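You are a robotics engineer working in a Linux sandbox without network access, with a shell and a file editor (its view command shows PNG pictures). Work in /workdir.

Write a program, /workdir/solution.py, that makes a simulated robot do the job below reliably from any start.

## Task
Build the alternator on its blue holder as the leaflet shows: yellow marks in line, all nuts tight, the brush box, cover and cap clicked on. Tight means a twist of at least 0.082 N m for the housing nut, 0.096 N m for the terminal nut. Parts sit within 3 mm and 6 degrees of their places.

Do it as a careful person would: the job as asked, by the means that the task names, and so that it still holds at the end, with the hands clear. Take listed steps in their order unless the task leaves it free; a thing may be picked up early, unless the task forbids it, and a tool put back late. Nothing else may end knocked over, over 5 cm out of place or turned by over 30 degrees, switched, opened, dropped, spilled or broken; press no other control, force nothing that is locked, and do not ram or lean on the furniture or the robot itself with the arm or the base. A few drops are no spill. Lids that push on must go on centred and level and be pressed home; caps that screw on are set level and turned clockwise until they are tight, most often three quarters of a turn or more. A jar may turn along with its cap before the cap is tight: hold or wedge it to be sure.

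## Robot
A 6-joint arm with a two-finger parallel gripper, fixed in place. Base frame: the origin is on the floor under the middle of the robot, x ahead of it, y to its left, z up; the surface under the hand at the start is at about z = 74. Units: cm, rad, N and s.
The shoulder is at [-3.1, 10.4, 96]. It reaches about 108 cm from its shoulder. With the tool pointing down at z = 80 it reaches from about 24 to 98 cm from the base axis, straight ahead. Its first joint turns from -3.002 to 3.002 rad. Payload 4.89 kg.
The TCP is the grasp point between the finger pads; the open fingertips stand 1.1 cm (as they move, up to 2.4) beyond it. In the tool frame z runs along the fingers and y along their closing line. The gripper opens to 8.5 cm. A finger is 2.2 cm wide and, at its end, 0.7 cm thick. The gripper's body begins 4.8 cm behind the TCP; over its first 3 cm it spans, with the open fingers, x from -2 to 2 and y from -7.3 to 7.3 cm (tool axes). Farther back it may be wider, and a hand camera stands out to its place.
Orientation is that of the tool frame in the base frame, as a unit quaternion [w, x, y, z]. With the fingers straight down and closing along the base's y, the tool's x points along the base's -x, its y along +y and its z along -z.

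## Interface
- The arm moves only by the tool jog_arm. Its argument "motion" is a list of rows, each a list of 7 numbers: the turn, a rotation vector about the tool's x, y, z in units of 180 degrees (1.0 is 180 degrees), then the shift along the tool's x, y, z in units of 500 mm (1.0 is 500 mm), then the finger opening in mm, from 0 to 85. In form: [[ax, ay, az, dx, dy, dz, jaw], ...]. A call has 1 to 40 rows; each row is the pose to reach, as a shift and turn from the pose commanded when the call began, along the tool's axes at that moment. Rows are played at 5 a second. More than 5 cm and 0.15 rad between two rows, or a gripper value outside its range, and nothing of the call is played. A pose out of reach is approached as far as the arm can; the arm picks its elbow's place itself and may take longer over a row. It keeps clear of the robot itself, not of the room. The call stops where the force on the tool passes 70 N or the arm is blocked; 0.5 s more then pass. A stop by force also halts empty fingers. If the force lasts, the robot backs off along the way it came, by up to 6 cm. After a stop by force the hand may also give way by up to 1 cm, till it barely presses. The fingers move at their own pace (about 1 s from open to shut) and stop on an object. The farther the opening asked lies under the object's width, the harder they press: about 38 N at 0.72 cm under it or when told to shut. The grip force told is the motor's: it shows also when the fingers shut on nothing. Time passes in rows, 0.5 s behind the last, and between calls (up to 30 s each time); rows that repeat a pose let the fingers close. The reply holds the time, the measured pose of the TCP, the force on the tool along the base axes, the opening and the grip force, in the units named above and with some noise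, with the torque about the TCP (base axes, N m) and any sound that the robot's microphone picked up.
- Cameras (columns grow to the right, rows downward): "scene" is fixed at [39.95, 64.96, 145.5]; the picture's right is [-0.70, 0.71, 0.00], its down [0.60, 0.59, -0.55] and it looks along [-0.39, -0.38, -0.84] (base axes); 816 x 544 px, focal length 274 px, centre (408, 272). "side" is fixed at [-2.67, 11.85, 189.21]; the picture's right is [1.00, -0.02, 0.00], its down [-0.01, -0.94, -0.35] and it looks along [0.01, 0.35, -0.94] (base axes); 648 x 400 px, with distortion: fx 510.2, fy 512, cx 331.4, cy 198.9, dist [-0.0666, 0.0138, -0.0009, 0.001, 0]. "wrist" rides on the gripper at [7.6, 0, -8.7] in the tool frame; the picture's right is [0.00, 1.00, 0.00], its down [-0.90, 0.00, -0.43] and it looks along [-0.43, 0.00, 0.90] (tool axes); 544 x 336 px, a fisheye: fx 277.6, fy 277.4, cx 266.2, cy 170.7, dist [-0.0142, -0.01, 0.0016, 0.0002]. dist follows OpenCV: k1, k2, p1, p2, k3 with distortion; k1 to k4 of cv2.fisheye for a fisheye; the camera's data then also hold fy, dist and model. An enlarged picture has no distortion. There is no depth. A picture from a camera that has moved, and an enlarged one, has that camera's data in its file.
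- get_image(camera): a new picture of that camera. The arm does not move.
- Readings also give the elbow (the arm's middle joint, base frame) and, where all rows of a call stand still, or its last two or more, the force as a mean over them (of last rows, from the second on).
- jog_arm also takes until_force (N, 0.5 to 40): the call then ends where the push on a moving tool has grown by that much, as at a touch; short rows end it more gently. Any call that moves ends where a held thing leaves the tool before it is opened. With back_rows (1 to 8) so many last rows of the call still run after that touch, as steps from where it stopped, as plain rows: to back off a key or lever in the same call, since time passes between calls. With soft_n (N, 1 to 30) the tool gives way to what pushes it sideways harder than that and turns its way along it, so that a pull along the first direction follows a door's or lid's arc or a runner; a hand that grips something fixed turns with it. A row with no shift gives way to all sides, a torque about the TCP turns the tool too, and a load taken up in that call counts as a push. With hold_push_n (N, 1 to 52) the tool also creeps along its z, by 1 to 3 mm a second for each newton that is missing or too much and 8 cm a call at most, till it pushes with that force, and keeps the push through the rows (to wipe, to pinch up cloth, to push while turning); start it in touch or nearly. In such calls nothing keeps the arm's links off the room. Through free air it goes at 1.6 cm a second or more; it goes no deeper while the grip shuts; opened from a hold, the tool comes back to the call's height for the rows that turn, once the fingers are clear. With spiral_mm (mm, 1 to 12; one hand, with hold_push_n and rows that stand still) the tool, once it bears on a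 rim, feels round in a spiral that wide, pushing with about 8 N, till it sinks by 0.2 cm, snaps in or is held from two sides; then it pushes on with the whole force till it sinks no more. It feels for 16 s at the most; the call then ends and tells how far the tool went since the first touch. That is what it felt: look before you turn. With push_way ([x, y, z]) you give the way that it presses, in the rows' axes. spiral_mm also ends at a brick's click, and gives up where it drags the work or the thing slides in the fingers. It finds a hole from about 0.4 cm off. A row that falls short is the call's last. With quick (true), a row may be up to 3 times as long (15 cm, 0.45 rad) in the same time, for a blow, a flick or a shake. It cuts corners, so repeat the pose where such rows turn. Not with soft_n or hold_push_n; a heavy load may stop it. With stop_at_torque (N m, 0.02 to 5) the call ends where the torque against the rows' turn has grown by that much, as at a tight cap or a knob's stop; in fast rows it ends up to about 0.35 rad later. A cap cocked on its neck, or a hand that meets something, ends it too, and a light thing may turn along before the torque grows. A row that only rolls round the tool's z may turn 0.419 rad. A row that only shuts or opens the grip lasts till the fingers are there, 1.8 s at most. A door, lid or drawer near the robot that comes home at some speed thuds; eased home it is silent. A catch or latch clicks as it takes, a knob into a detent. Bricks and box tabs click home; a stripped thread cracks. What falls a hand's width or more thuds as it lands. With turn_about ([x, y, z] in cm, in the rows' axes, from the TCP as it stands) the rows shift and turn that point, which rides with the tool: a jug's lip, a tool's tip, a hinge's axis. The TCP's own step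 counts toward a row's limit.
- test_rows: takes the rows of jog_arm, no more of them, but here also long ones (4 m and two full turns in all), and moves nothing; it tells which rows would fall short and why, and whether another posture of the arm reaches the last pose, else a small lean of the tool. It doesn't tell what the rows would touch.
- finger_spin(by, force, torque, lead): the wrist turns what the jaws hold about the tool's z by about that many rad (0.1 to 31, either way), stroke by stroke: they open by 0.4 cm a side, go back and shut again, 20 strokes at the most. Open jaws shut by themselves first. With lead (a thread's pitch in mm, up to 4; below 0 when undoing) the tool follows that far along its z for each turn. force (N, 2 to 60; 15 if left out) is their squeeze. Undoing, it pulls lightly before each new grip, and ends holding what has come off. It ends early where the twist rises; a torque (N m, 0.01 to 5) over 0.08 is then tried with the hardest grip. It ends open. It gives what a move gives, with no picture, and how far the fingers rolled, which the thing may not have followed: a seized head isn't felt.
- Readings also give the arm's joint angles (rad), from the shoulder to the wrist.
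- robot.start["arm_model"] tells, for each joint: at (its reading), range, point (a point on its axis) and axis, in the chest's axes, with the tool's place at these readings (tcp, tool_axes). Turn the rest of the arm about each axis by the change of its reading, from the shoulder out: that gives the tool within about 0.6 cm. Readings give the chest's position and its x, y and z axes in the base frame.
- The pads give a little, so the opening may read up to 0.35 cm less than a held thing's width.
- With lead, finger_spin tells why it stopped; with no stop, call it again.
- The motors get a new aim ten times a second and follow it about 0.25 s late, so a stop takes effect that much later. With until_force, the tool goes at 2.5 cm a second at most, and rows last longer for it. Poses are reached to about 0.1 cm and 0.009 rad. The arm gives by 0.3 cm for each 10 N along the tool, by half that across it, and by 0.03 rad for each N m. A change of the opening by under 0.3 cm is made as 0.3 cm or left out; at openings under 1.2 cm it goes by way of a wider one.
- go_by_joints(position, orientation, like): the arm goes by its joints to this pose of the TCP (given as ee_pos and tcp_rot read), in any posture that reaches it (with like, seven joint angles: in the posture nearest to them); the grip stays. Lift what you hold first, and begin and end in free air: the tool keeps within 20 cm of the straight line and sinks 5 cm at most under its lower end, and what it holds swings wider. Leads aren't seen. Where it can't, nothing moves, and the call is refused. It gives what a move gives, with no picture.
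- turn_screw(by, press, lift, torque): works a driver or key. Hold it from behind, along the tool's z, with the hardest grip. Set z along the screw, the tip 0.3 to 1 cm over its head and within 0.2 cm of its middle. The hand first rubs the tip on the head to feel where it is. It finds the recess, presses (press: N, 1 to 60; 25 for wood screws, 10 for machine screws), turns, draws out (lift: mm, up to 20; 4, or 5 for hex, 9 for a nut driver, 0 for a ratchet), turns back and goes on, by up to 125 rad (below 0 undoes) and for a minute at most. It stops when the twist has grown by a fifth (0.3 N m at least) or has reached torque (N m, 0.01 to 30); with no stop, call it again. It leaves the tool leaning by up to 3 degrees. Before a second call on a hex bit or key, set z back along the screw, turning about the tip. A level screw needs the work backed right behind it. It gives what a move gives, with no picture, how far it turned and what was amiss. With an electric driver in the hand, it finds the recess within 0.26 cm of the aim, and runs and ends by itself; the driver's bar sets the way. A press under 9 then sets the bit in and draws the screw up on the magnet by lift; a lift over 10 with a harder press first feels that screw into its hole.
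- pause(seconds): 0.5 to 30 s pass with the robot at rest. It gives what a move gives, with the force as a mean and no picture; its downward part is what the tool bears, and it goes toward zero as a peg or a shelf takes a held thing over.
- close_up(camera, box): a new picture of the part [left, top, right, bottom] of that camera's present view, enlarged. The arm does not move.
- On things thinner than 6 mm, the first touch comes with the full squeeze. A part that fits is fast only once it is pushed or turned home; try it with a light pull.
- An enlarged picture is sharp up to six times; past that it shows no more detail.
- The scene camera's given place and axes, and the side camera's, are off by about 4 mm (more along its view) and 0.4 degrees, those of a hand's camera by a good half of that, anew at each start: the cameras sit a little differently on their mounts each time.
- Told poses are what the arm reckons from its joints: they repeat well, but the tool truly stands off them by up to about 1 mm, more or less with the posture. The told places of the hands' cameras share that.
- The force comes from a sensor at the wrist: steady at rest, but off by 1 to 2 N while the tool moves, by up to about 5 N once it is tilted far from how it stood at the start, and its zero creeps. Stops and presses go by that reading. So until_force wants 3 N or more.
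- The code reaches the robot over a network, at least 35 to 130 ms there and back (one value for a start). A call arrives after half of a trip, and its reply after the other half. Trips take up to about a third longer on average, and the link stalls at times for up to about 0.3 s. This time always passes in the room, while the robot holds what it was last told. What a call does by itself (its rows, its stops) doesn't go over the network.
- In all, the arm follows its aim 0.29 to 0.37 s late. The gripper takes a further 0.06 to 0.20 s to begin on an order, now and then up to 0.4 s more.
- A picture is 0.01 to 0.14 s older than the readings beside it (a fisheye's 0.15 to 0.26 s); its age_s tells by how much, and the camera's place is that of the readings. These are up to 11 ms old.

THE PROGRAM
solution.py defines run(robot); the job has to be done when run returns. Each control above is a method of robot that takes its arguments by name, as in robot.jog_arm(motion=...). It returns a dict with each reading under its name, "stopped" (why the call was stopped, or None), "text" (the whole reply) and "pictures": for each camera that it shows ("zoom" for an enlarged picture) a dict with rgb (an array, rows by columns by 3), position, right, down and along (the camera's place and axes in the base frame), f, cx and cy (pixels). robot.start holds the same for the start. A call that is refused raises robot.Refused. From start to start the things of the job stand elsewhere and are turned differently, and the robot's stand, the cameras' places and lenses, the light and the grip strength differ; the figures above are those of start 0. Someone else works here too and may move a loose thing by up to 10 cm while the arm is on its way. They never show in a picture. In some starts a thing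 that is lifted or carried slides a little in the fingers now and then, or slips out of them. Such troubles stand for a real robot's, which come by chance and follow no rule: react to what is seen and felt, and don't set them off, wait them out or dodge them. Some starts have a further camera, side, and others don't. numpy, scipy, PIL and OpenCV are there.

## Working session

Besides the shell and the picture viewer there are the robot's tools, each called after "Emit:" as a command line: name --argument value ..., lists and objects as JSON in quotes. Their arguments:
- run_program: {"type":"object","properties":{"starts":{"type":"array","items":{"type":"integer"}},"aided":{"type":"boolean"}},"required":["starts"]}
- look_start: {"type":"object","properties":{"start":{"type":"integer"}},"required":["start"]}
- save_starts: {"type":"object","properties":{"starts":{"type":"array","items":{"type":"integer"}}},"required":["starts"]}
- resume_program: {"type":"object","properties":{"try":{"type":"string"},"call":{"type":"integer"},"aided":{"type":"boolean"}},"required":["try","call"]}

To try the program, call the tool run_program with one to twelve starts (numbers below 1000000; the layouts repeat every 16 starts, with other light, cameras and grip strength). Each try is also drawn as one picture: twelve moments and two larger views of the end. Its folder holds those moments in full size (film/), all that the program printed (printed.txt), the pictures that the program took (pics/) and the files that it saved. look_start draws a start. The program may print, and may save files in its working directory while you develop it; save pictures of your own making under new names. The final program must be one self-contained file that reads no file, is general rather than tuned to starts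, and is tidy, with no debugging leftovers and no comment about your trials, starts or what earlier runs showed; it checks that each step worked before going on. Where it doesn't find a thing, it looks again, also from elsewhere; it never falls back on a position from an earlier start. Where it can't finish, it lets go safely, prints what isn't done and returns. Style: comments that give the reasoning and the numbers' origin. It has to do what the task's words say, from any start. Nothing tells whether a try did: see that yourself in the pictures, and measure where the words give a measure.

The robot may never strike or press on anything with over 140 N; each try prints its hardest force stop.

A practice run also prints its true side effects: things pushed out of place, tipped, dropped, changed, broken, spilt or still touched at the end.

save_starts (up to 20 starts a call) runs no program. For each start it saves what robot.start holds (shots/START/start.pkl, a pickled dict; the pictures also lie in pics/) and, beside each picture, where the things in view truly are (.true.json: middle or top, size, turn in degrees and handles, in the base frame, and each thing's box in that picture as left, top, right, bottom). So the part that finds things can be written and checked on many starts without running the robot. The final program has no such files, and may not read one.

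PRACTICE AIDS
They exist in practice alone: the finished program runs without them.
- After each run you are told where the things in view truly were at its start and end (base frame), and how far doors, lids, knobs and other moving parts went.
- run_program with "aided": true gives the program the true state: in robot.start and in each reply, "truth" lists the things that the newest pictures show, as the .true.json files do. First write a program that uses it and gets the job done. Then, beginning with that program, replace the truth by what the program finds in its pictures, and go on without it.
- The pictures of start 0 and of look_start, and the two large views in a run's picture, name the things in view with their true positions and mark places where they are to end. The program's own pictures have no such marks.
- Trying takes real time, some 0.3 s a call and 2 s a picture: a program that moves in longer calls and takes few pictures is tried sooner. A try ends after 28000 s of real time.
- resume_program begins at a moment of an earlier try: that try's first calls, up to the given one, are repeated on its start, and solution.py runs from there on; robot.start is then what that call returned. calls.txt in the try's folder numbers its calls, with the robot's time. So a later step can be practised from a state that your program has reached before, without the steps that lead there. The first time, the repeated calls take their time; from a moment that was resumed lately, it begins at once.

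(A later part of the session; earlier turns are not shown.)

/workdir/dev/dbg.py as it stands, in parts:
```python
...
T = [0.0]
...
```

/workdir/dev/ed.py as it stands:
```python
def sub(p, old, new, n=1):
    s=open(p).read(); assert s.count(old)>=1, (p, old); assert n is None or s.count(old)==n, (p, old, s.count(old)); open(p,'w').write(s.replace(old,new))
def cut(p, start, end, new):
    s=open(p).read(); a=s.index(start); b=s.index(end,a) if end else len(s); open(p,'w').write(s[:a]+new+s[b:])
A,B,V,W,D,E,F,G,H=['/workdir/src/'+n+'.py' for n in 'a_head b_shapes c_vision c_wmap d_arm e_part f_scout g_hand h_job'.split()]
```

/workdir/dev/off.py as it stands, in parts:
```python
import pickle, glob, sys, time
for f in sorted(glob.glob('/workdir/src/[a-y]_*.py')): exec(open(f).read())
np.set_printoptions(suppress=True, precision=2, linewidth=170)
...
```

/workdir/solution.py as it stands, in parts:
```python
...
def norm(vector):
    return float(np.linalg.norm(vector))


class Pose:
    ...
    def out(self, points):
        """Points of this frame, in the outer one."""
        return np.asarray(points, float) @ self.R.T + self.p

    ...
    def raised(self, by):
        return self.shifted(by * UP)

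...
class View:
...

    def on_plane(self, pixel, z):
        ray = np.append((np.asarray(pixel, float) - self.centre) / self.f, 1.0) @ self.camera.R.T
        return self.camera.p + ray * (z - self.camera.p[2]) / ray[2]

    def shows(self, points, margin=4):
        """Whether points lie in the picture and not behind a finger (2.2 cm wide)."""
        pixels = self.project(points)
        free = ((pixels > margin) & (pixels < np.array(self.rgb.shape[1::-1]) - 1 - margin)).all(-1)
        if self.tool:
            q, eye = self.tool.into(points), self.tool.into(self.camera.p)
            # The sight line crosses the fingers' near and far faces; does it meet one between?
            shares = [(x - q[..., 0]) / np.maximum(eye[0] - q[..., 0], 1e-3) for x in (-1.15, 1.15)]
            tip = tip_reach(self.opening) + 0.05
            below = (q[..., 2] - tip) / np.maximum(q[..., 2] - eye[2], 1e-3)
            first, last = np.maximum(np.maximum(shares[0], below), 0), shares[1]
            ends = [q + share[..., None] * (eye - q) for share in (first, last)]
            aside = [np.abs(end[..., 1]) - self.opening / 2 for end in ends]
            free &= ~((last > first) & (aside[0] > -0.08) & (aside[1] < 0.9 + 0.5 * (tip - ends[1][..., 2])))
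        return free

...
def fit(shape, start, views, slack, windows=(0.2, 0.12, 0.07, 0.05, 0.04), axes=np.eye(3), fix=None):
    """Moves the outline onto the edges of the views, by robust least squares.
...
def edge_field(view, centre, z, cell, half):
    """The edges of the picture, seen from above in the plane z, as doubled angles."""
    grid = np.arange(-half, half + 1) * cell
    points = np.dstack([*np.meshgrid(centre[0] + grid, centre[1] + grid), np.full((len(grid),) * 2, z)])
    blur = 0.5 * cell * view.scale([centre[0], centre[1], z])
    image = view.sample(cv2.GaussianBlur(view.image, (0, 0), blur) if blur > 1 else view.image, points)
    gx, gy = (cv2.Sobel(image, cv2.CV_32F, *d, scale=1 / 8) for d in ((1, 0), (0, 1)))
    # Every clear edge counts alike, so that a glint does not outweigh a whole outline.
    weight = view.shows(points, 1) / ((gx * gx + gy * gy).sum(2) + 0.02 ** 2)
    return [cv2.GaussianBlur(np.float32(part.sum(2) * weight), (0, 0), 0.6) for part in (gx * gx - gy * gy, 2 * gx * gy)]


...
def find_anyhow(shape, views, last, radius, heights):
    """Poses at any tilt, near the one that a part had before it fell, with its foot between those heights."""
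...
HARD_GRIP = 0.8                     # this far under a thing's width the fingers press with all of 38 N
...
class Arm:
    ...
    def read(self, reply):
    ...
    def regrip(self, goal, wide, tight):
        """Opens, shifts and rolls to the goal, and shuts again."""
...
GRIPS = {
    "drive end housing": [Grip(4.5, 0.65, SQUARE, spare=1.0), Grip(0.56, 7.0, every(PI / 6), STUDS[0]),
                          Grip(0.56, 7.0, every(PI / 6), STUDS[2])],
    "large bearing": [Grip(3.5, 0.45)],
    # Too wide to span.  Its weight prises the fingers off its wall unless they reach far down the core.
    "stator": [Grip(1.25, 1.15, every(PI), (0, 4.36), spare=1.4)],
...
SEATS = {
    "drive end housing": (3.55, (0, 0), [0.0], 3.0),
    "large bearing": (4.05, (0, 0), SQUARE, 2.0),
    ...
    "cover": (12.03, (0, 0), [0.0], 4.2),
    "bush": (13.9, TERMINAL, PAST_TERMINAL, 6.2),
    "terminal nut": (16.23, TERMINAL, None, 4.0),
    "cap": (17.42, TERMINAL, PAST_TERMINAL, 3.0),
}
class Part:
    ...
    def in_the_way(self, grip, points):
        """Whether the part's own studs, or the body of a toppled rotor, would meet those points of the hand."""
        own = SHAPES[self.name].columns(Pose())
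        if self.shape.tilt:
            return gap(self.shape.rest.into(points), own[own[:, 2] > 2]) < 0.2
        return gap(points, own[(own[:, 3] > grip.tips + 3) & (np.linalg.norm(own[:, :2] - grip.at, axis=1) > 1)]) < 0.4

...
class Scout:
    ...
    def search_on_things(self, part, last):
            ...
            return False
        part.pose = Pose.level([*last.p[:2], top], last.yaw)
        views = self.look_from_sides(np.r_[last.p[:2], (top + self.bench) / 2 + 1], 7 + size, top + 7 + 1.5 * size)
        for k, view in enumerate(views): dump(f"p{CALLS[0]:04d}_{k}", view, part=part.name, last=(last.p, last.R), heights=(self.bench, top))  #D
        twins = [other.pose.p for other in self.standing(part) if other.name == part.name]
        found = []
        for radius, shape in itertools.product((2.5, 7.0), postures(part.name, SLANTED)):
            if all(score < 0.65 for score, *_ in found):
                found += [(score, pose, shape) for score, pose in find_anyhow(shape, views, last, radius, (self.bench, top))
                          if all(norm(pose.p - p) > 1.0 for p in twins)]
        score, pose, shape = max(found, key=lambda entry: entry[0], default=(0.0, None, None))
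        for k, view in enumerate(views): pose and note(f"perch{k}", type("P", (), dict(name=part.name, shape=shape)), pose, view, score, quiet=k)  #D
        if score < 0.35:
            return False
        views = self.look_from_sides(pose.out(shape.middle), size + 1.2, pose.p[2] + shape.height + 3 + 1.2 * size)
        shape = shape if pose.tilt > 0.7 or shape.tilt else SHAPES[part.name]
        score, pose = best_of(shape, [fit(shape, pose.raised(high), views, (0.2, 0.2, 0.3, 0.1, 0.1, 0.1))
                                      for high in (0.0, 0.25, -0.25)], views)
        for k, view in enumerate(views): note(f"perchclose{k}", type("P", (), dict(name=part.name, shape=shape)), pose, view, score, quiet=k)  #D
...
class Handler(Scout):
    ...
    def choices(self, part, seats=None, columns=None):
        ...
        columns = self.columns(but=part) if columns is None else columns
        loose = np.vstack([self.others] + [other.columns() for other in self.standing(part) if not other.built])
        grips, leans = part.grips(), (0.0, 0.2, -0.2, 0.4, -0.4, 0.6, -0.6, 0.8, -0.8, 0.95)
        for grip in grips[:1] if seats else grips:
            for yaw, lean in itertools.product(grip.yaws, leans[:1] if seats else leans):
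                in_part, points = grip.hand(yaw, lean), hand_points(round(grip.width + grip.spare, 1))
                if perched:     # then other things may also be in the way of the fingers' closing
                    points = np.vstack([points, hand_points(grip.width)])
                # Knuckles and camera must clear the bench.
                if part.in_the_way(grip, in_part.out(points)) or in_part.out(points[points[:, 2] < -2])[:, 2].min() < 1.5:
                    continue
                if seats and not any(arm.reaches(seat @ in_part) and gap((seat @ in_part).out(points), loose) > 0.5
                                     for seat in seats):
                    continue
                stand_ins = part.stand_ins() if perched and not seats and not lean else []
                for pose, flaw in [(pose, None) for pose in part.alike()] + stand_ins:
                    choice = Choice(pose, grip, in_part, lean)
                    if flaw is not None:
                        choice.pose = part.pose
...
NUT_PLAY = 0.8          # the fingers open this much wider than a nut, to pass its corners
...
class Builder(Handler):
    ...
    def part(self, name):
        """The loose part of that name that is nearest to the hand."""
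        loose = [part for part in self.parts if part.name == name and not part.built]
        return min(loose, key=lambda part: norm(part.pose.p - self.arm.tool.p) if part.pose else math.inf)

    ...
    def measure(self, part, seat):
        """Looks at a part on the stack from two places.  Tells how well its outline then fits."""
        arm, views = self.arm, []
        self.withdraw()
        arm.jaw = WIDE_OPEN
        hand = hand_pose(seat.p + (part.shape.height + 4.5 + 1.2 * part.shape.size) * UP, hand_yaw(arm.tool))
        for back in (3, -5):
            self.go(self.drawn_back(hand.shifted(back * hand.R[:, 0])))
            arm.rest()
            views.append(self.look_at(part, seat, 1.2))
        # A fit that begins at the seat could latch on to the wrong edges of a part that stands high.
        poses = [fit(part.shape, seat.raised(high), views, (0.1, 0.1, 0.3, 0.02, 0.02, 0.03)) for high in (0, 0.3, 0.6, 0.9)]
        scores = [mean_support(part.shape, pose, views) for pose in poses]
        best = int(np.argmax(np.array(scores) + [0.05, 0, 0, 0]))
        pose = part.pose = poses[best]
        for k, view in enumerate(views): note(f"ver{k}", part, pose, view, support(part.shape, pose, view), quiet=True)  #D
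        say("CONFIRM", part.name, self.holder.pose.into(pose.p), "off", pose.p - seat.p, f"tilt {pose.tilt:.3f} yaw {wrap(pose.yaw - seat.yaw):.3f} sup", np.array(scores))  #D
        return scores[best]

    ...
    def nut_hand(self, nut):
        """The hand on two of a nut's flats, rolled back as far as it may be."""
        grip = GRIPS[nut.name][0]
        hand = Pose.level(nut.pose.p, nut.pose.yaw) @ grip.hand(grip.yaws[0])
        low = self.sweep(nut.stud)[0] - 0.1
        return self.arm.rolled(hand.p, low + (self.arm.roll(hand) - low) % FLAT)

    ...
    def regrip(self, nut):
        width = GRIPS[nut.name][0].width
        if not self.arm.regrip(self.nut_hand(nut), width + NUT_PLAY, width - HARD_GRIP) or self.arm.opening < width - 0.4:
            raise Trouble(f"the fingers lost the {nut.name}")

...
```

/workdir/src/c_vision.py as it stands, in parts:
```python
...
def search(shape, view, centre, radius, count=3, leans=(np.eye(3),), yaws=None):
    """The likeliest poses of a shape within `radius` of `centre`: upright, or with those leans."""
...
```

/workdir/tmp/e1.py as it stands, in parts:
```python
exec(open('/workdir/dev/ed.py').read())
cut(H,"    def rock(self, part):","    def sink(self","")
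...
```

View /workdir/tmp/leaf.png

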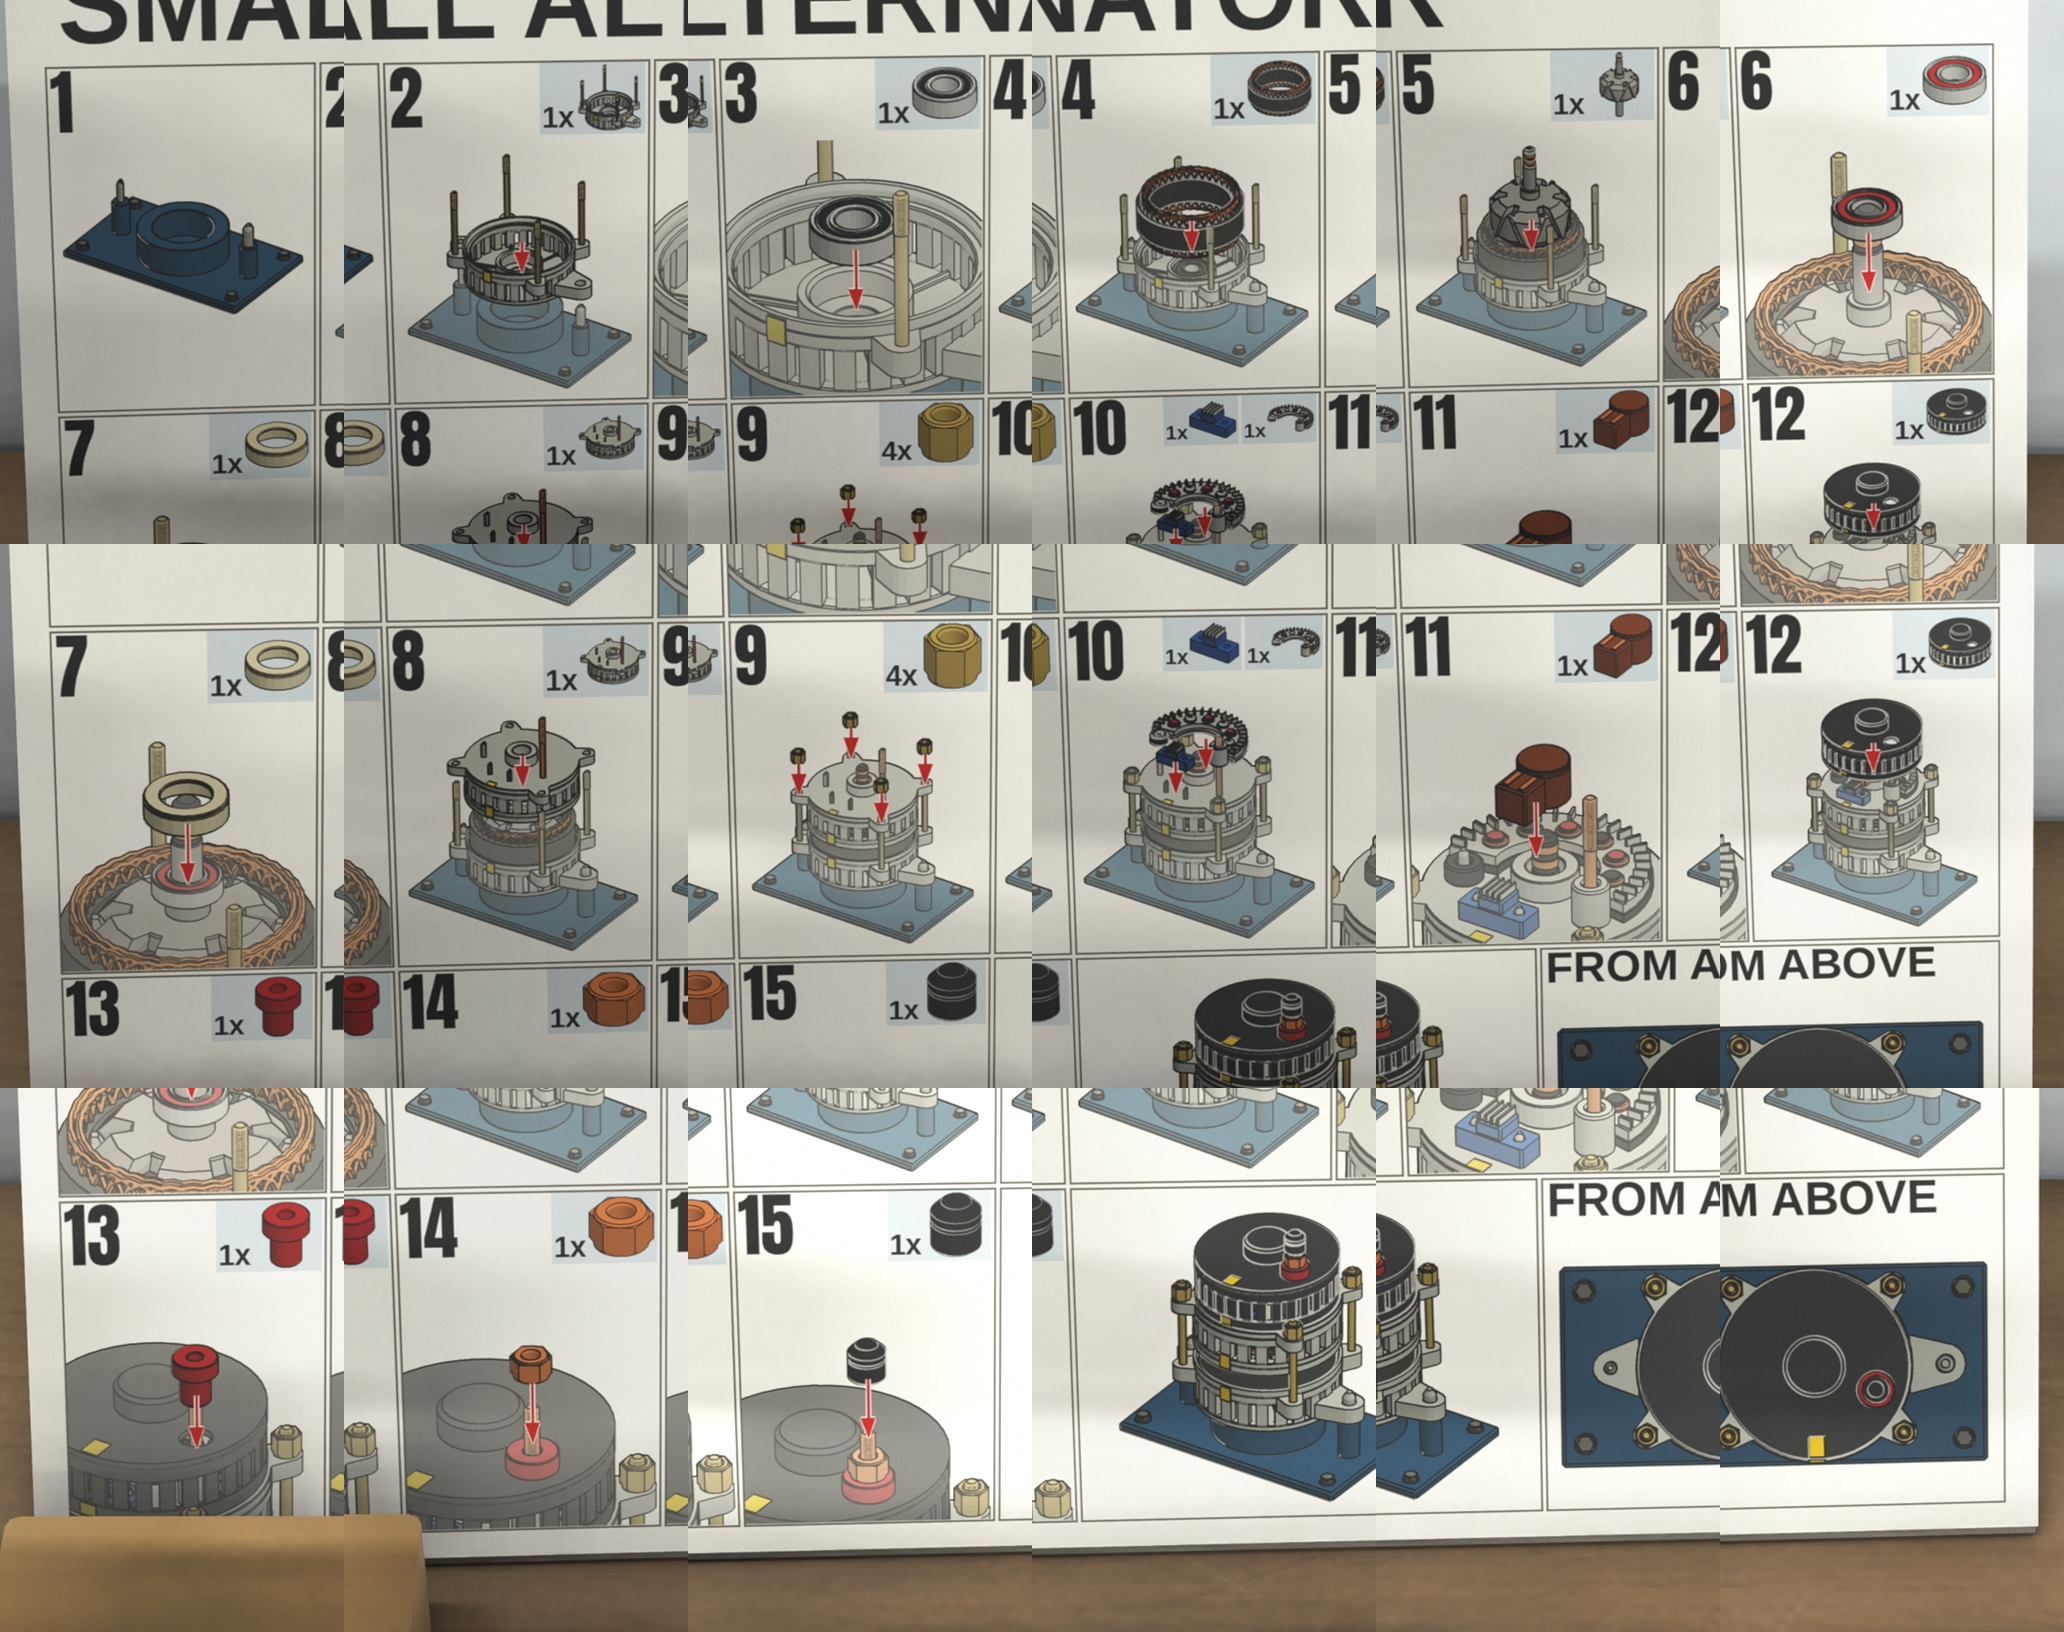

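View /workdir/runs/039_start102/film.png

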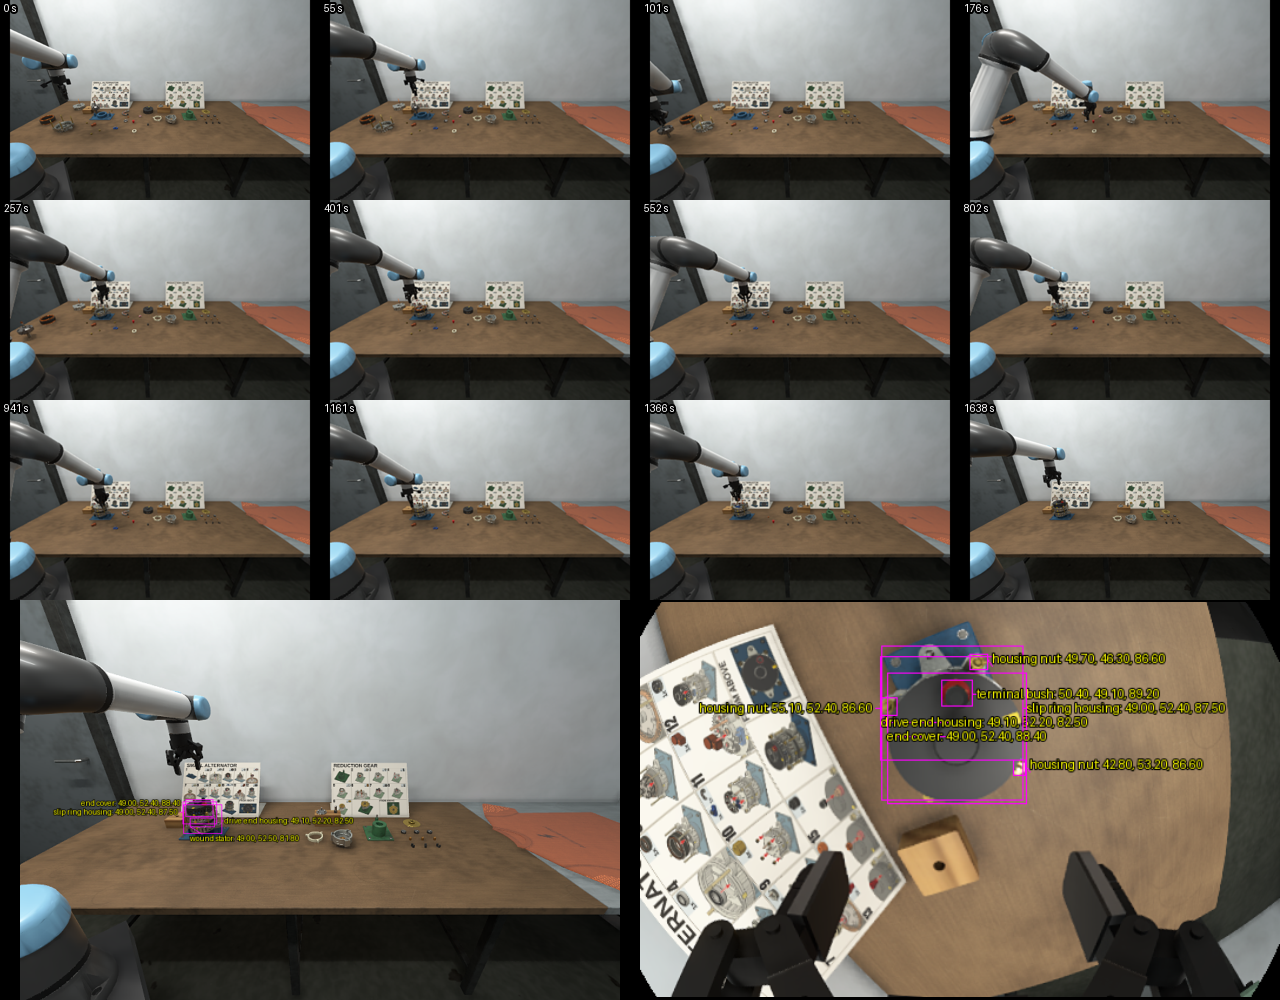

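```bash
cd /workdir; grep -B8 -A16 "the bush stopped" runs/039_start106/printed.txt | cut -c1-165; echo; grep -B3 -A7 "left the tool" runs/039_start102/printed.txt runs/039_start104/printed.txt -h | cut -c1-120 | grep -v "^--" | grep -vE "gripped|hand "; grep -h -B2 -A2 "spiral" runs/039_start101/printed.txt | cut -c1-140 | head -5
```

```text
[670 1207s] gripped bush 2.07 [-0.39  0.04  0.08] [ 0.004 -0.014  0.011] lean 0.0
[671 1207s] grip bush [85.749 28.275 73.966] 1.047 tilt 0.001 sup 0.92 d=[ 0.009 -0.043  0.034] r=[-0.    -0.001  0.   ]
[675 1215s] hand bush [46.896 45.57  95.458] 1.965 tilt 0.004 sup 0.92 d=[-0.002  0.002 -0.311] r=[-0.001  0.004  0.   ]
[677 1217s] stud stud [46.895 45.549 92.497] -0.0 tilt 0.000 sup 0.93 d=[-0.002 -0.015  0.   ] r=[-0.  0. -0.]
[679 1223s] lowered depth 0.222 tips 15.534 F [-0.6  0.   1.1] T [ 0.03 -0.09  0.02] w 2.07 stopped in row 19: the force o 
[680 1223s] hand bush [46.899 45.57  88.167] 1.974 tilt 0.004 sup 0.70 d=[0. 0. 0.] r=[0. 0. 0.]
[681 1230s] spiral depth 0.242 tips 15.534 F [-0.76  0.38  7.76] T [0.12 0.01 0.  ] w 2.07 stopped in row 6: it sank and  
[682 1231s] lowered depth 0.252 tips 15.544 F [-0.6  3.5 -0.4] T [0.05 0.01 0.01] w 2.07 stopped in row 3: the force on 
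Trying again: the bush stopped 0.3 cm short of its seat.
[688 1238s] hand bush [44.727 31.14  77.026] 1.805 tilt 0.004 sup 0.93 d=[0. 0. 0.] r=[0. 0. 0.]
[690 1242s] set down bush [44.704 31.165 74.027] -0.081
[697 1249s] look bush [44.679 31.108 74.018] -0.0 tilt 0.000 sup 0.99 
[701 1256s] gripped bush 2.07 [-0.35 -0.34  0.06] [ 0.031  0.032 -0.017] lean 0.0
[702 1256s] grip bush [44.706 31.119 73.993] 1.571 tilt 0.002 sup 0.90 d=[-0.012 -0.027  0.025] r=[-0.001 -0.001  0.   ]
[707 1262s] hand bush [46.88  45.54  95.154] 1.968 tilt 0.001 sup 0.90 d=[0. 0. 0.] r=[0. 0. 0.]
[709 1263s] stud stud [46.88  45.524 92.497] -0.0 tilt 0.000 sup 0.91 d=[-0.017 -0.04   0.   ] r=[-0.  0. -0.]
[711 1269s] lowered depth 0.117 tips 15.654 F [ 0.  -0.2  0.9] T [ 0.05 -0.01  0.01] w 2.07 stopped in row 19: the force o 
[719 1278s] CONFIRM bush [ 3.402 -1.304 14.004] off [0.003 0.03  0.104] tilt 0.007 yaw -0.000 sup [0.809 0.812 0.661 0.467]
Done: bush.
[724 1284s] look terminal nut [31.952 43.915 74.056] 0.456 tilt 0.000 sup 0.98 
[728 1291s] gripped terminal nut 1.4 [-0.18 -0.43  0.1 ] [ 0.028 -0.015 -0.034] lean 0.0
[729 1291s] grip terminal nut [31.991 43.92  74.04 ] 0.454 tilt 0.001 sup 0.95 d=[ 0.013 -0.037  0.016] r=[0.    0.001 0.002]
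[734 1297s] hand terminal nut [46.892 45.506 95.238] 1.696 tilt 0.003 sup 0.94 d=[0. 0. 0.] r=[0. 0. 0.]
[736 1299s] stud stud [46.907 45.55  92.497] 0.0 tilt 0.000 sup 0.97 d=[ 0.01  -0.014  0.   ] r=[-0. -0.  0.]
[738 1302s] lowered depth 0.772 tips 17.465 F [-0.2  0.1  0.4] T [ 0.03 -0.08  0.01] w 1.4 stopped in row 9: the force on 

[93 177s] look large bearing [60.477 30.058 73.968] -0.0 tilt 0.000 sup 0.91 
[97 184s] grip large bearing [60.472 30.081 73.989] -1.047 tilt 0.005 sup 0.96 d=[ 0.023  0.006 -0.021] r=[ 0.001 -0.005
Trying again: the arm did not get through: stopped in row 7: the held thing left the tool; the commanded pose is now the
[108 202s] perch0 large bearing [57.288 38.492 73.944] -0.033 tilt 0.007 sup 0.90 
[114 219s] perchclose0 large bearing [57.301 38.53  73.986] -0.033 tilt 0.014 sup 0.79 
[117 222s] look large bearing [57.334 38.541 73.981] 0.0 tilt 0.000 sup 0.93 
[121 229s] grip large bearing [57.328 38.534 73.997] -1.308 tilt 0.003 sup 0.96 d=[-0.005 -0.008 -0.016] r=[ 0.001 -0.00
[127 239s] lowered depth 0.848 tips 5.349 F [0.5 0.3 0.9] T [-0.06  0.08  0.02] w 3.48 stopped in row 7: the force on 
[148 272s] grip stator [12.553 77.303 74.003] -3.104 tilt 0.001 sup 0.78 d=[ 0.02  -0.022  0.034] r=[ 0.001 -0.    -0.00
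[150 276s] SOUND heard: thud
Trying again: the arm did not get through: stopped in row 9: the held thing left the tool; the commanded pose is now the
[156 287s] search stator 0.0 (array([23.551, 72.561, 73.986]), 4.685057818977945e-13)
[159 292s] look stator [23.366 72.642 74.006] -0.0 tilt 0.000 sup 0.81 
[163 300s] grip stator [23.354 72.525 73.988] 2.357 tilt 0.001 sup 0.75 d=[0.074 0.091 0.018] r=[ 0.001 -0.001 -0.001]
[169 315s] lowered depth 0.241 tips 7.034 F [ 0.7  0.4 -4.5] T [-0.25  0.27  0.02] w 1.24 stopped in row 30: the force o
[177 325s] CONFIRM stator [ 0.049 -0.021  5.542] off [ 0.02  -0.049 -0.008] tilt 0.001 yaw -0.000 sup [0.741 0.738 0.357
[688 1255s] look rectifier [68.493 42.452 74.006] 0.919 tilt 0.000 sup 0.91 
[692 1262s] grip rectifier [68.463 42.481 74.02 ] 0.916 tilt 0.000 sup 0.88 d=[-0.038  0.016 -0.014] r=[-0.     0.     0
Trying again: the arm did not get through: stopped in row 7: the held thing left the tool; the commanded pose is now the
[703 1282s] perch0 rectifier [69.625 42.61  74.908] 1.033 tilt 0.569 sup 0.38 
[709 1306s] perchclose0 rectifier [69.695 42.58  74.687] 1.03 tilt 0.537 sup 0.20 
[712 1309s] search rectifier 0.0 (array([71.242, 42.234, 74.057]), 1.1466149588967145)
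[715 1313s] look rectifier [71.191 42.393 74.013] 1.145 tilt 0.000 sup 0.93 
[719 1321s] grip rectifier [71.198 42.392 73.997] 1.136 tilt 0.002 sup 0.92 d=[-0.002 -0.007  0.017] r=[-0.002  0.001  0
[656 1146s] look rectifier [ 65.435 -31.667  74.014] 1.674 tilt 0.000 sup 0.94 
[660 1153s] grip rectifier [ 65.459 -31.679  74.013] 1.675 tilt 0.001 sup 0.86 d=[-0.002  0.027  0.002] r=[ 0.     0.001
Trying again: the arm did not get through: stopped in row 7: the held thing left the tool; the commanded pose is now the
[671 1173s] perch0 rectifier [ 66.453 -29.501  74.068] 2.212 tilt 0.004 sup 0.81 
[677 1188s] perchclose0 rectifier [ 66.447 -29.52   74.02 ] 2.211 tilt 0.006 sup 0.93 
[680 1192s] look rectifier [ 66.439 -29.533  74.01 ] 2.211 tilt 0.000 sup 0.91 
[684 1199s] grip rectifier [ 66.48  -29.535  73.991] 2.215 tilt 0.001 sup 0.86 d=[0.031 0.026 0.019] r=[-0.    -0.001 -0
[690 1209s] stud stud [ 60.297 -15.672  92.507] -0.0 tilt 0.000 sup 0.91 d=[-0.06   0.123  0.   ] r=[-0.  0. -0.]
[412 768s] lowered depth 1.334 tips 13.704 F [ 0.4 -1.9 -1.8] T [-0.12  0.16 -0.01] w 1.2 stopped in row 4: the force on 
[413 768s] hand housing nut [46.09  49.879 87.474] 0.299 tilt 0.002 sup 0.95 d=[0. 0. 0.] r=[0. 0. 0.]
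[414 778s] spiral depth 0.617 tips 12.974 F [0.8  1.43 7.26] T [-0.08  0.09  0.  ] w 1.2 stopped in row 6: it sank and  
[415 779s] lowered depth 0.617 tips 12.974 F [1.  0.8 0.7] T [-0.07  0.1   0.  ] w 1.2 stopped in row 3: the force on 
[416 781s]   stroke 1.05 z 12.616 w 1.2 F [ 2.4 -0.3  4.6] T 0.01  
```

```bash
cd /workdir; cat > dev/stats.py <<'E'
import sys, glob, re, collections, numpy as np
np.set_printoptions(suppress=True, precision=2, linewidth=170)
C=collections.defaultdict(list); L=collections.defaultdict(list); S=collections.defaultdict(list); T=collections.defaultdict(list); K=collections.defaultdict(list)
for pat in sys.argv[1:]:
  for f in sorted(glob.glob(f'/workdir/runs/{pat}*/printed.txt')):
    name=None
    for l in open(f):
        m=re.match(r'\[.*?\] gripped ([a-z ]+) [\d.]+ ',l)
        if m: name=m[1]
        m=re.search(r'lowered depth (\S+)',l)
        if m: L[name].append(float(m[1]))
        m=re.search(r'CONFIRM ([a-z ]+) \[(.*?)\] off \[(.*?)\] tilt (\S+) yaw (\S+) sup \[(.*?)\]',l)
        if m: C[m[1]].append([*map(float,m[3].split()),float(m[4]),float(m[5]),max(map(float,m[6].split()))])
        m=re.search(r'\] look ([a-z ]+) \[.* sup (\S+)',l)
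        if m: K[m[1]].append(float(m[2]))
        m=re.search(r'tight ([a-z ]+) \S+ \[(.*?)\] (\S+)',l)
        if m: T[m[1]].append((min(list(map(float,m[2].split()))[-2:]),float(m[3])))
for n,v in C.items():
    v=np.array(v); d=np.array(L[n])
    print(f"{n:18s} n{len(v):3d} xy max {np.hypot(*v[:,:2].T).max():.2f} z {v[:,2].mean():.2f} ({v[:,2].min():.2f}..{v[:,2].max():.2f}) tilt {v[:,3].max():.3f} yaw {abs(v[:,4]).max():.3f} sup min {v[:,5].min():.2f} look min {min(K[n]):.2f} depth", np.percentile(d,[0,50,90,100]))
for n,v in T.items(): v=np.array(v); print(n, np.percentile(v[:,0],[0,10,50,100]), np.percentile(v[:,1],[0,50,90,100]))
E
python3 dev/stats.py 039 034 033
```

```text
drive end housing  n 20 xy max 0.09 z 0.07 (0.01..0.13) tilt 0.005 yaw 0.007 sup min 0.73 look min 0.86 depth [0.03 0.08 0.12 0.49]
large bearing      n 21 xy max 0.09 z 0.01 (-0.12..0.68) tilt 0.016 yaw 0.000 sup min 0.47 look min 0.77 depth [0.8  0.84 0.88 0.91]
stator             n 19 xy max 0.10 z -0.02 (-0.06..0.01) tilt 0.006 yaw 0.000 sup min 0.59 look min 0.77 depth [-0.12 -0.03  0.27  0.34]
rotor              n 19 xy max 0.13 z 0.06 (0.00..0.14) tilt 0.007 yaw 0.019 sup min 0.54 look min 0.53 depth [-0.05  0.    4.28  4.36]
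small bearing      n 19 xy max 0.07 z 0.06 (0.00..0.26) tilt 0.020 yaw 0.000 sup min 0.61 look min 0.81 depth [-0.06  0.03  0.06  0.08]
sleeve             n 19 xy max 0.09 z -0.00 (-0.06..0.08) tilt 0.023 yaw 0.000 sup min 0.64 look min 0.91 depth [-0.05  0.    0.02  0.04]
slip ring housing  n 19 xy max 0.13 z -0.08 (-0.12..0.03) tilt 0.007 yaw 0.005 sup min 0.63 look min 0.20 depth [-0.1  -0.02  0.    0.05]
housing nut        n180 xy max 0.16 z -0.02 (-0.17..0.14) tilt 0.019 yaw 0.042 sup min 0.64 look min 0.83 depth [0.58 0.68 0.72 1.42]
regulator          n 19 xy max 0.10 z -0.00 (-0.10..0.07) tilt 0.013 yaw 0.019 sup min 0.72 look min 0.74 depth [-0.01  0.05  0.07  0.08]
rectifier          n 19 xy max 0.15 z -0.00 (-0.06..0.07) tilt 0.015 yaw 0.008 sup min 0.60 look min 0.90 depth [-0.44  0.02  0.07  6.11]
brush box          n 19 xy max 0.12 z 0.03 (-0.03..0.09) tilt 0.018 yaw 0.017 sup min 0.78 look min 0.89 depth [0.07 0.16 1.24 1.42]
cover              n 19 xy max 0.11 z 0.06 (-0.02..0.09) tilt 0.005 yaw 0.012 sup min 0.67 look min 0.85 depth [0.12 0.19 0.22 0.23]
bush               n 19 xy max 0.08 z 0.09 (0.02..0.17) tilt 0.010 yaw 0.000 sup min 0.67 look min 0.91 depth [0.07 0.13 0.25 4.35]
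terminal nut       n 38 xy max 0.08 z 0.07 (-0.04..0.15) tilt 0.011 yaw 0.049 sup min 0.65 look min 0.10 depth [0.77 0.79 0.81 0.83]
cap                n 19 xy max 0.08 z 0.07 (0.02..0.13) tilt 0.008 yaw 0.000 sup min 0.55 look min 0.90 depth [0.1  0.23 0.27 0.81]
housing nut [0.   0.   0.17 0.28] [0.18 0.23 0.82 2.21]
terminal nut [0.17 0.17 0.17 0.22] [0.25 0.25 0.36 0.52]
```

```bash
cd /workdir; grep -E -B2 -A3 "lowered depth [4-9]" runs/03[349]_*/printed.txt | cut -c6-175 | sed 's/printed.txt//' | grep -vE "gripped|CONFIRM"; grep -hE "tight housing nut \S+ \[0\. +[0-9.]+\]" runs/039_*/printed.txt | cut -c1-80 | head -20
```

```text
034_start32/-[196 348s] grip rotor [-30.944  52.914  74.03 ] 2.094 tilt 0.001 sup 0.64 d=[ 0.015 -0.019  0.114] r=[-0.001 -0.     0.   ]
034_start32/-[200 355s] hand rotor [ 2.546 56.752 85.106] 1.579 tilt 0.003 sup 0.61 d=[0. 0. 0.] r=[0. 0. 0.]
034_start32/:[202 361s] lowered depth 4.209 tips 15.283 F [ -0.7   0.8 -11.3] T [-0.05  0.14 -0.01] w 1.16 stopped in row 19: the force o 
034_start32/-[203 361s] hand rotor [ 2.438 56.7   79.278] 1.578 tilt 0.004 sup 0.67 d=[0.053 0.025 0.009] r=[-0.002  0.003  0.   ]
034_start32/-[204 378s] spiral depth 4.253 tips 15.333 F [-1.53  0.25 -2.44] T [0.05 0.32 0.  ] w 1.16  
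034_start32/:[205 380s] lowered depth 4.262 tips 15.343 F [-2.4 -0.1 -6.6] T [ 0.13  0.21 -0.01] w 1.16 stopped in row 3: the force on 
034_start32/-Trying again: the rotor stopped 4.3 cm short of its seat.
034_start32/-[210 387s] hand rotor [-21.451  49.825  76.743] 2.027 tilt 0.014 sup 0.68 d=[-0.234  0.016  0.16 ] r=[-0.001 -0.018 -0.001]
034_start32/-[212 391s] set down rotor [-21.529  49.724  74.027] 0.075

034_start32/-[221 405s] grip rotor [-21.447  49.653  74.046] 2.094 tilt 0.002 sup 0.62 d=[-0.001 -0.031  0.085] r=[-0.002 -0.001  0.   ]
034_start32/-[225 412s] hand rotor [ 2.555 56.733 84.697] 1.573 tilt 0.010 sup 0.65 d=[-0.057 -0.004  0.345] r=[ 0.    -0.009  0.   ]
034_start32/:[227 417s] lowered depth 4.270 tips 15.603 F [-0.5  0.  -9.4] T [-0.04  0.11  0.  ] w 1.16 stopped in row 19: the force o 
034_start32/-[228 417s] hand rotor [ 2.506 56.699 79.309] 1.573 tilt 0.001 sup 0.66 d=[0. 0. 0.] r=[0. 0. 0.]
034_start32/-[229 435s] spiral depth 4.323 tips 15.693 F [-1.26  0.3  -2.56] T [-0.07  0.22  0.  ] w 1.16  
034_start32/:[230 436s] lowered depth 4.313 tips 15.683 F [-1.9  0.9 -8. ] T [-0.02  0.22 -0.01] w 1.16 stopped in row 3: the force on 
034_start32/-Trying again: the rotor stopped 4.3 cm short of its seat.
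034_start32/-[235 444s] hand rotor [-21.484  49.933  76.097] 2.03 tilt 0.021 sup 0.69 d=[-0.285  0.022  0.814] r=[-0.002 -0.023 -0.003]
034_start32/-[237 446s] set down rotor [-21.529  49.724  74.027] 0.809

034_start32/-[246 460s] grip rotor [-21.529  49.705  74.064] 2.095 tilt 0.001 sup 0.66 d=[-0.013 -0.029  0.092] r=[-0.001 -0.001 -0.   ]
034_start32/-[250 467s] hand rotor [ 2.563 56.776 85.062] 1.574 tilt 0.009 sup 0.63 d=[-0.072 -0.01   0.043] r=[ 0.001 -0.009  0.001]
034_start32/:[252 472s] lowered depth 4.256 tips 15.383 F [-1.2  0.6 -9.9] T [-0.07  0.    0.01] w 1.16 stopped in row 19: the force o 
034_start32/-[253 472s] hand rotor [ 2.472 56.753 79.335] 1.574 tilt 0.001 sup 0.61 d=[0. 0. 0.] r=[0. 0. 0.]
034_start32/-[254 490s] spiral depth 4.338 tips 15.463 F [-1.11  0.4  -2.61] T [-0.01  0.39  0.01] w 1.16  
034_start32/:[255 491s] lowered depth 4.358 tips 15.483 F [-2.1  1.2 -7.1] T [-0.13  0.35  0.02] w 1.16 stopped in row 3: the force on 
034_start32/-Trying again: the rotor stopped 4.4 cm short of its seat.
034_start32/-[260 499s] hand rotor [-21.493  49.78   76.665] 2.027 tilt 0.015 sup 0.69 d=[-0.251  0.028  0.21 ] r=[-0.002 -0.02  -0.005]
034_start32/-[262 503s] set down rotor [-21.529  49.724  74.027] 0.099

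034_start32/-[271 517s] grip rotor [-21.402  49.675  74.035] 2.094 tilt 0.002 sup 0.61 d=[ 0.005 -0.06   0.086] r=[-0.002 -0.     0.   ]
034_start32/-[275 523s] hand rotor [ 2.545 56.736 85.062] 1.575 tilt 0.008 sup 0.68 d=[-0.052 -0.013  0.055] r=[ 0.001 -0.007  0.   ]
034_start32/:[277 529s] lowered depth 4.295 tips 15.403 F [-0.5 -0.3 -9.1] T [0.01 0.05 0.01] w 1.16 stopped in row 19: the force o 
034_start32/-[278 529s] hand rotor [ 2.544 56.747 79.371] 1.576 tilt 0.002 sup 0.62 d=[0. 0. 0.] r=[0. 0. 0.]
034_start32/-[279 546s] spiral depth 4.165 tips 15.273 F [-0.99  0.   -2.59] T [-0.09  0.07  0.  ] w 1.16  
034_start32/:[280 547s] lowered depth 4.165 tips 15.273 F [-1.3  0.5 -6.9] T [-0.1  -0.06  0.02] w 1.16 stopped in row 3: the force on 
034_start32/-Trying again: the rotor stopped 4.2 cm short of its seat.
034_start32/-[285 555s] hand rotor [-21.458  49.995  76.757] 2.016 tilt 0.019 sup 0.65 d=[-0.154  0.018  0.14 ] r=[-0.002 -0.017 -0.002]
034_start32/-[287 559s] set down rotor [-21.529  49.724  74.027] 0.099

034_start32/-[296 573s] grip rotor [-21.482  49.718  74.052] 2.096 tilt 0.002 sup 0.64 d=[-0.007 -0.035  0.073] r=[-0.001 -0.001 -0.001]
034_start32/-[300 580s] hand rotor [ 2.623 56.808 85.069] 1.577 tilt 0.008 sup 0.67 d=[-0.056 -0.002  0.031] r=[ 0.    -0.007 -0.   ]
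034_start32/:[302 585s] lowered depth 4.022 tips 15.083 F [ 0.   0.3 -9.3] T [-0.02 -0.08  0.01] w 1.16 stopped in row 20: the force o 
034_start32/-[303 585s] hand rotor [ 2.478 56.643 79.061] 1.578 tilt 0.004 sup 0.67 d=[0. 0. 0.] r=[0. 0. 0.]
034_start32/-[304 590s] spiral depth -0.006 tips 11.093 F [-0.05  0.22 -6.74] T [0.04 0.03 0.02] w 1.16 stopped in row 6: it sank and  
034_start32/-[305 591s] lowered depth -0.006 tips 11.093 F [ 0.1 -0.3 -9.4] T [0.07 0.01 0.02] w 1.16 stopped in row 2: the force on 

034_start32/-[826 1555s] hand bush [ 6.002 55.416 95.118] -0.378 tilt 0.005 sup 0.98 d=[0. 0. 0.] r=[0. 0. 0.]
034_start32/-[828 1556s] stud stud [ 5.873 55.39  92.497] 0.0 tilt 0.000 sup 0.95 d=[-0.059 -0.047  0.   ] r=[0. 0. 0.]
034_start32/:[830 1559s] lowered depth 4.281 tips 19.893 F [ 1.   0.2 -0.7] T [-0.07  0.13 -0.03] w 2.05 stopped in row 5: the force on 
034_start32/-[831 1559s] hand bush [ 5.875 55.419 92.219] -0.378 tilt 0.006 sup 0.96 d=[0. 0. 0.] r=[0. 0. 0.]
034_start32/-[832 1568s] spiral depth 0.132 tips 15.733 F [0.43 0.07 4.59] T [ 0.05  0.04 -0.01] w 2.05 stopped in row 6: it sank and  
034_start32/-[833 1569s] lowered depth 0.132 tips 15.733 F [-3.9  2.3 -1.7] T [0.05 0.09 0.  ] w 2.05 stopped in row 2: the force on 

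034_start38/-[680 1268s] hand bush [50.4   49.308 95.058] 1.981 tilt 0.000 sup 0.90 d=[0. 0. 0.] r=[0. 0. 0.]
034_start38/-[682 1269s] stud stud [50.321 49.257 92.477] -0.0 tilt 0.000 sup 0.89 d=[-0.042 -0.03   0.   ] r=[-0. -0. -0.]
034_start38/:[684 1272s] lowered depth 4.351 tips 19.924 F [ 0.4 -1.1  0. ] T [0.15 0.07 0.01] w 2.07 stopped in row 5: the force on 
034_start38/-[685 1272s] hand bush [50.386 49.282 92.259] 1.981 tilt 0.001 sup 0.91 d=[0. 0. 0.] r=[0. 0. 0.]
034_start38/-[686 1281s] spiral depth 0.152 tips 15.724 F [-0.34 -1.06  5.11] T [ 0.3  -0.01  0.  ] w 2.07 stopped in row 6: it sank and  
034_start38/-[687 1283s] lowered depth 0.152 tips 15.724 F [0.9 1.5 0.8] T [0.22 0.06 0.  ] w 2.07 stopped in row 2: the force on 

034_start47/-[585 1138s] hand rectifier [45.548 49.02  95.243] -0.777 tilt 0.003 sup 0.88 d=[0. 0. 0.] r=[0. 0. 0.]
034_start47/-[587 1140s] stud stud [47.006 45.828 92.526] -0.0 tilt 0.000 sup 0.54 d=[ 0.068  0.143 -0.   ] r=[ 0.  0. -0.]
034_start47/:[589 1143s] lowered depth 6.113 tips 19.421 F [-0.1  2.4 -1.9] T [-0.14  0.    0.01] w 1.68 stopped in row 5: the force on 
034_start47/-[590 1143s] hand rectifier [45.455 48.906 91.697] -0.787 tilt 0.111 sup 0.86 d=[-0.238  0.012  0.495] r=[-0.001 -0.112  0.01 ]
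034_start47/-[591 1155s] spiral depth -0.544 tips 13.281 F [-1.41 -0.14  3.34] T [-0.2   0.06  0.03] w 1.68 stopped in row 6: it sank and  
034_start47/-[592 1156s] lowered depth -0.439 tips 13.391 F [ 0.1  1.2 -1.4] T [-0.17  0.01  0.05] w 1.68  
[520 1030s] tight housing nut -0.003 [0.    0.243] 0.182
[602 1140s] tight housing nut 0.003 [0.    0.147] 0.182
[446 898s] tight housing nut 0.013 [0.    0.187] 0.182
[572 1035s] tight housing nut 0.01 [0.   0.22] 0.182
[486 956s] tight housing nut 0.0 [0.   0.22] 0.182
[580 1082s] tight housing nut 0.003 [0.    0.187] 0.182
[629 1151s] tight housing nut -0.02 [0.   0.19] 0.182
```

```bash
cd /workdir; python3 - <<'E'
exec(open('dev/ed.py').read())
sub(E,'"drive end housing": (3.55,','"drive end housing": (3.6,')
sub(E,'"bush": (13.9,','"bush": (14.0,')
sub(E,'"terminal nut": (16.23,','"terminal nut": (16.3,')
sub(E,'"cap": (17.42,','"cap": (17.48,')
E
cat > dev/final.py <<'E'
import glob, re, ast, collections, builtins
text = "\n\n".join(open(f).read().strip("\n") + "\n" for f in sorted(glob.glob('/workdir/src/[a-y]_*.py')))
text = "".join(l for l in text.splitlines(True) if not l.rstrip().endswith("#D"))
text = re.sub(r"\n{4,}", "\n\n\n", text)
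open('/workdir/solution.py', 'w').write(text)
tree = ast.parse(text)
print(len(text.splitlines()), "lines")
for k, l in enumerate(text.splitlines(), 1):
    if len(l) > 120 or l != l.rstrip(): print("long/space", k, len(l), l[:70])
uses = collections.Counter(re.findall(r"\w+", re.sub(r"#.*", "", text)))
defs = set()
for n in ast.walk(tree):
    if isinstance(n, (ast.FunctionDef, ast.ClassDef)): defs.add(n.name)
    if isinstance(n, ast.Name) and isinstance(n.ctx, ast.Store): defs.add(n.id)
    if isinstance(n, ast.Attribute) and isinstance(n.ctx, ast.Store): defs.add(n.attr)
    if isinstance(n, ast.arg): defs.add(n.arg)
    if isinstance(n, ast.ExceptHandler) and n.name: defs.add(n.name)
    if isinstance(n, ast.alias): defs.add(n.asname or n.name)
print("used once:", [d for d in defs if uses[d] < 2])
print("undefined:", {n.id for n in ast.walk(tree) if isinstance(n, ast.Name) and n.id not in defs and not hasattr(builtins, n.id)})
for f in ast.walk(tree):
    if isinstance(f, ast.FunctionDef):
        st = {n.id for n in ast.walk(f) if isinstance(n, ast.Name) and isinstance(n.ctx, ast.Store)} | {a.arg for a in f.args.args}
        ld = {n.id for n in ast.walk(f) if isinstance(n, ast.Name) and isinstance(n.ctx, ast.Load)}
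        if st - ld - {"_", "self"}: print("unused in", f.name, st - ld - {"_", "self"})
E
python3 dev/final.py
```

```text
2217 lines
long/space 583 121     return [cv2.GaussianBlur(np.float32(part.sum(2) * weight), (0, 0),
long/space 1480 124                 found += [(score, pose, shape) for score, pose in find
long/space 1636 122                 if part.in_the_way(grip, in_part.out(points)) or in_pa
long/space 2002 125         poses = [fit(part.shape, seat.raised(high), views, (0.1, 0.1, 
long/space 2084 122         if not self.arm.regrip(self.nut_hand(nut), width + NUT_PLAY, w
used once: ['on_plane', '__matmul__']
undefined: set()
```

```bash
cd /workdir; grep -n "on_plane" dev/*.py tmp/v*.py | head -3; python3 - <<'E'
exec(open('dev/ed.py').read())
cut(V,'    def on_plane(','    def shows(','')
sub(V,'''    return [cv2.GaussianBlur(np.float32(part.sum(2) * weight), (0, 0), 0.6) for part in (gx * gx - gy * gy, 2 * gx * gy)]
''','''    return [cv2.GaussianBlur(np.float32(term.sum(2) * weight), (0, 0), 0.6)
            for term in (gx * gx - gy * gy, 2 * gx * gy)]
''')
sub(F,'''                found += [(score, pose, shape) for score, pose in find_anyhow(shape, views, last, radius, (self.bench, top))
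                          if all(norm(pose.p - p) > 1.0 for p in twins)]
''','''                fits = find_anyhow(shape, views, last, radius, (self.bench, top))
                found += [(score, pose, shape) for score, pose in fits if all(norm(pose.p - p) > 1.0 for p in twins)]
''')
sub(G,'''                # Knuckles and camera must clear the bench.
                if part.in_the_way(grip, in_part.out(points)) or in_part.out(points[points[:, 2] < -2])[:, 2].min() < 1.5:
''','''                body = in_part.out(points[points[:, 2] < -2])       # knuckles and camera must clear the bench
                if part.in_the_way(grip, in_part.out(points)) or body[:, 2].min() < 1.5:
''')
sub(H,'''        poses = [fit(part.shape, seat.raised(high), views, (0.1, 0.1, 0.3, 0.02, 0.02, 0.03)) for high in (0, 0.3, 0.6, 0.9)]
''','''        slack = (0.1, 0.1, 0.3, 0.02, 0.02, 0.03)
        poses = [fit(part.shape, seat.raised(high), views, slack) for high in (0.0, 0.3, 0.6, 0.9)]
''')
sub(H,'''        width = GRIPS[nut.name][0].width
        if not self.arm.regrip(self.nut_hand(nut), width + NUT_PLAY, width - HARD_GRIP) or self.arm.opening < width - 0.4:
''','''        arm, width = self.arm, GRIPS[nut.name][0].width
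        if not arm.regrip(self.nut_hand(nut), width + NUT_PLAY, width - HARD_GRIP) or arm.opening < width - 0.4:
''')
E
python3 dev/final.py; cp solution.py old/final_1130.py
```

```text
2215 lines
used once: ['__matmul__']
undefined: set()
```

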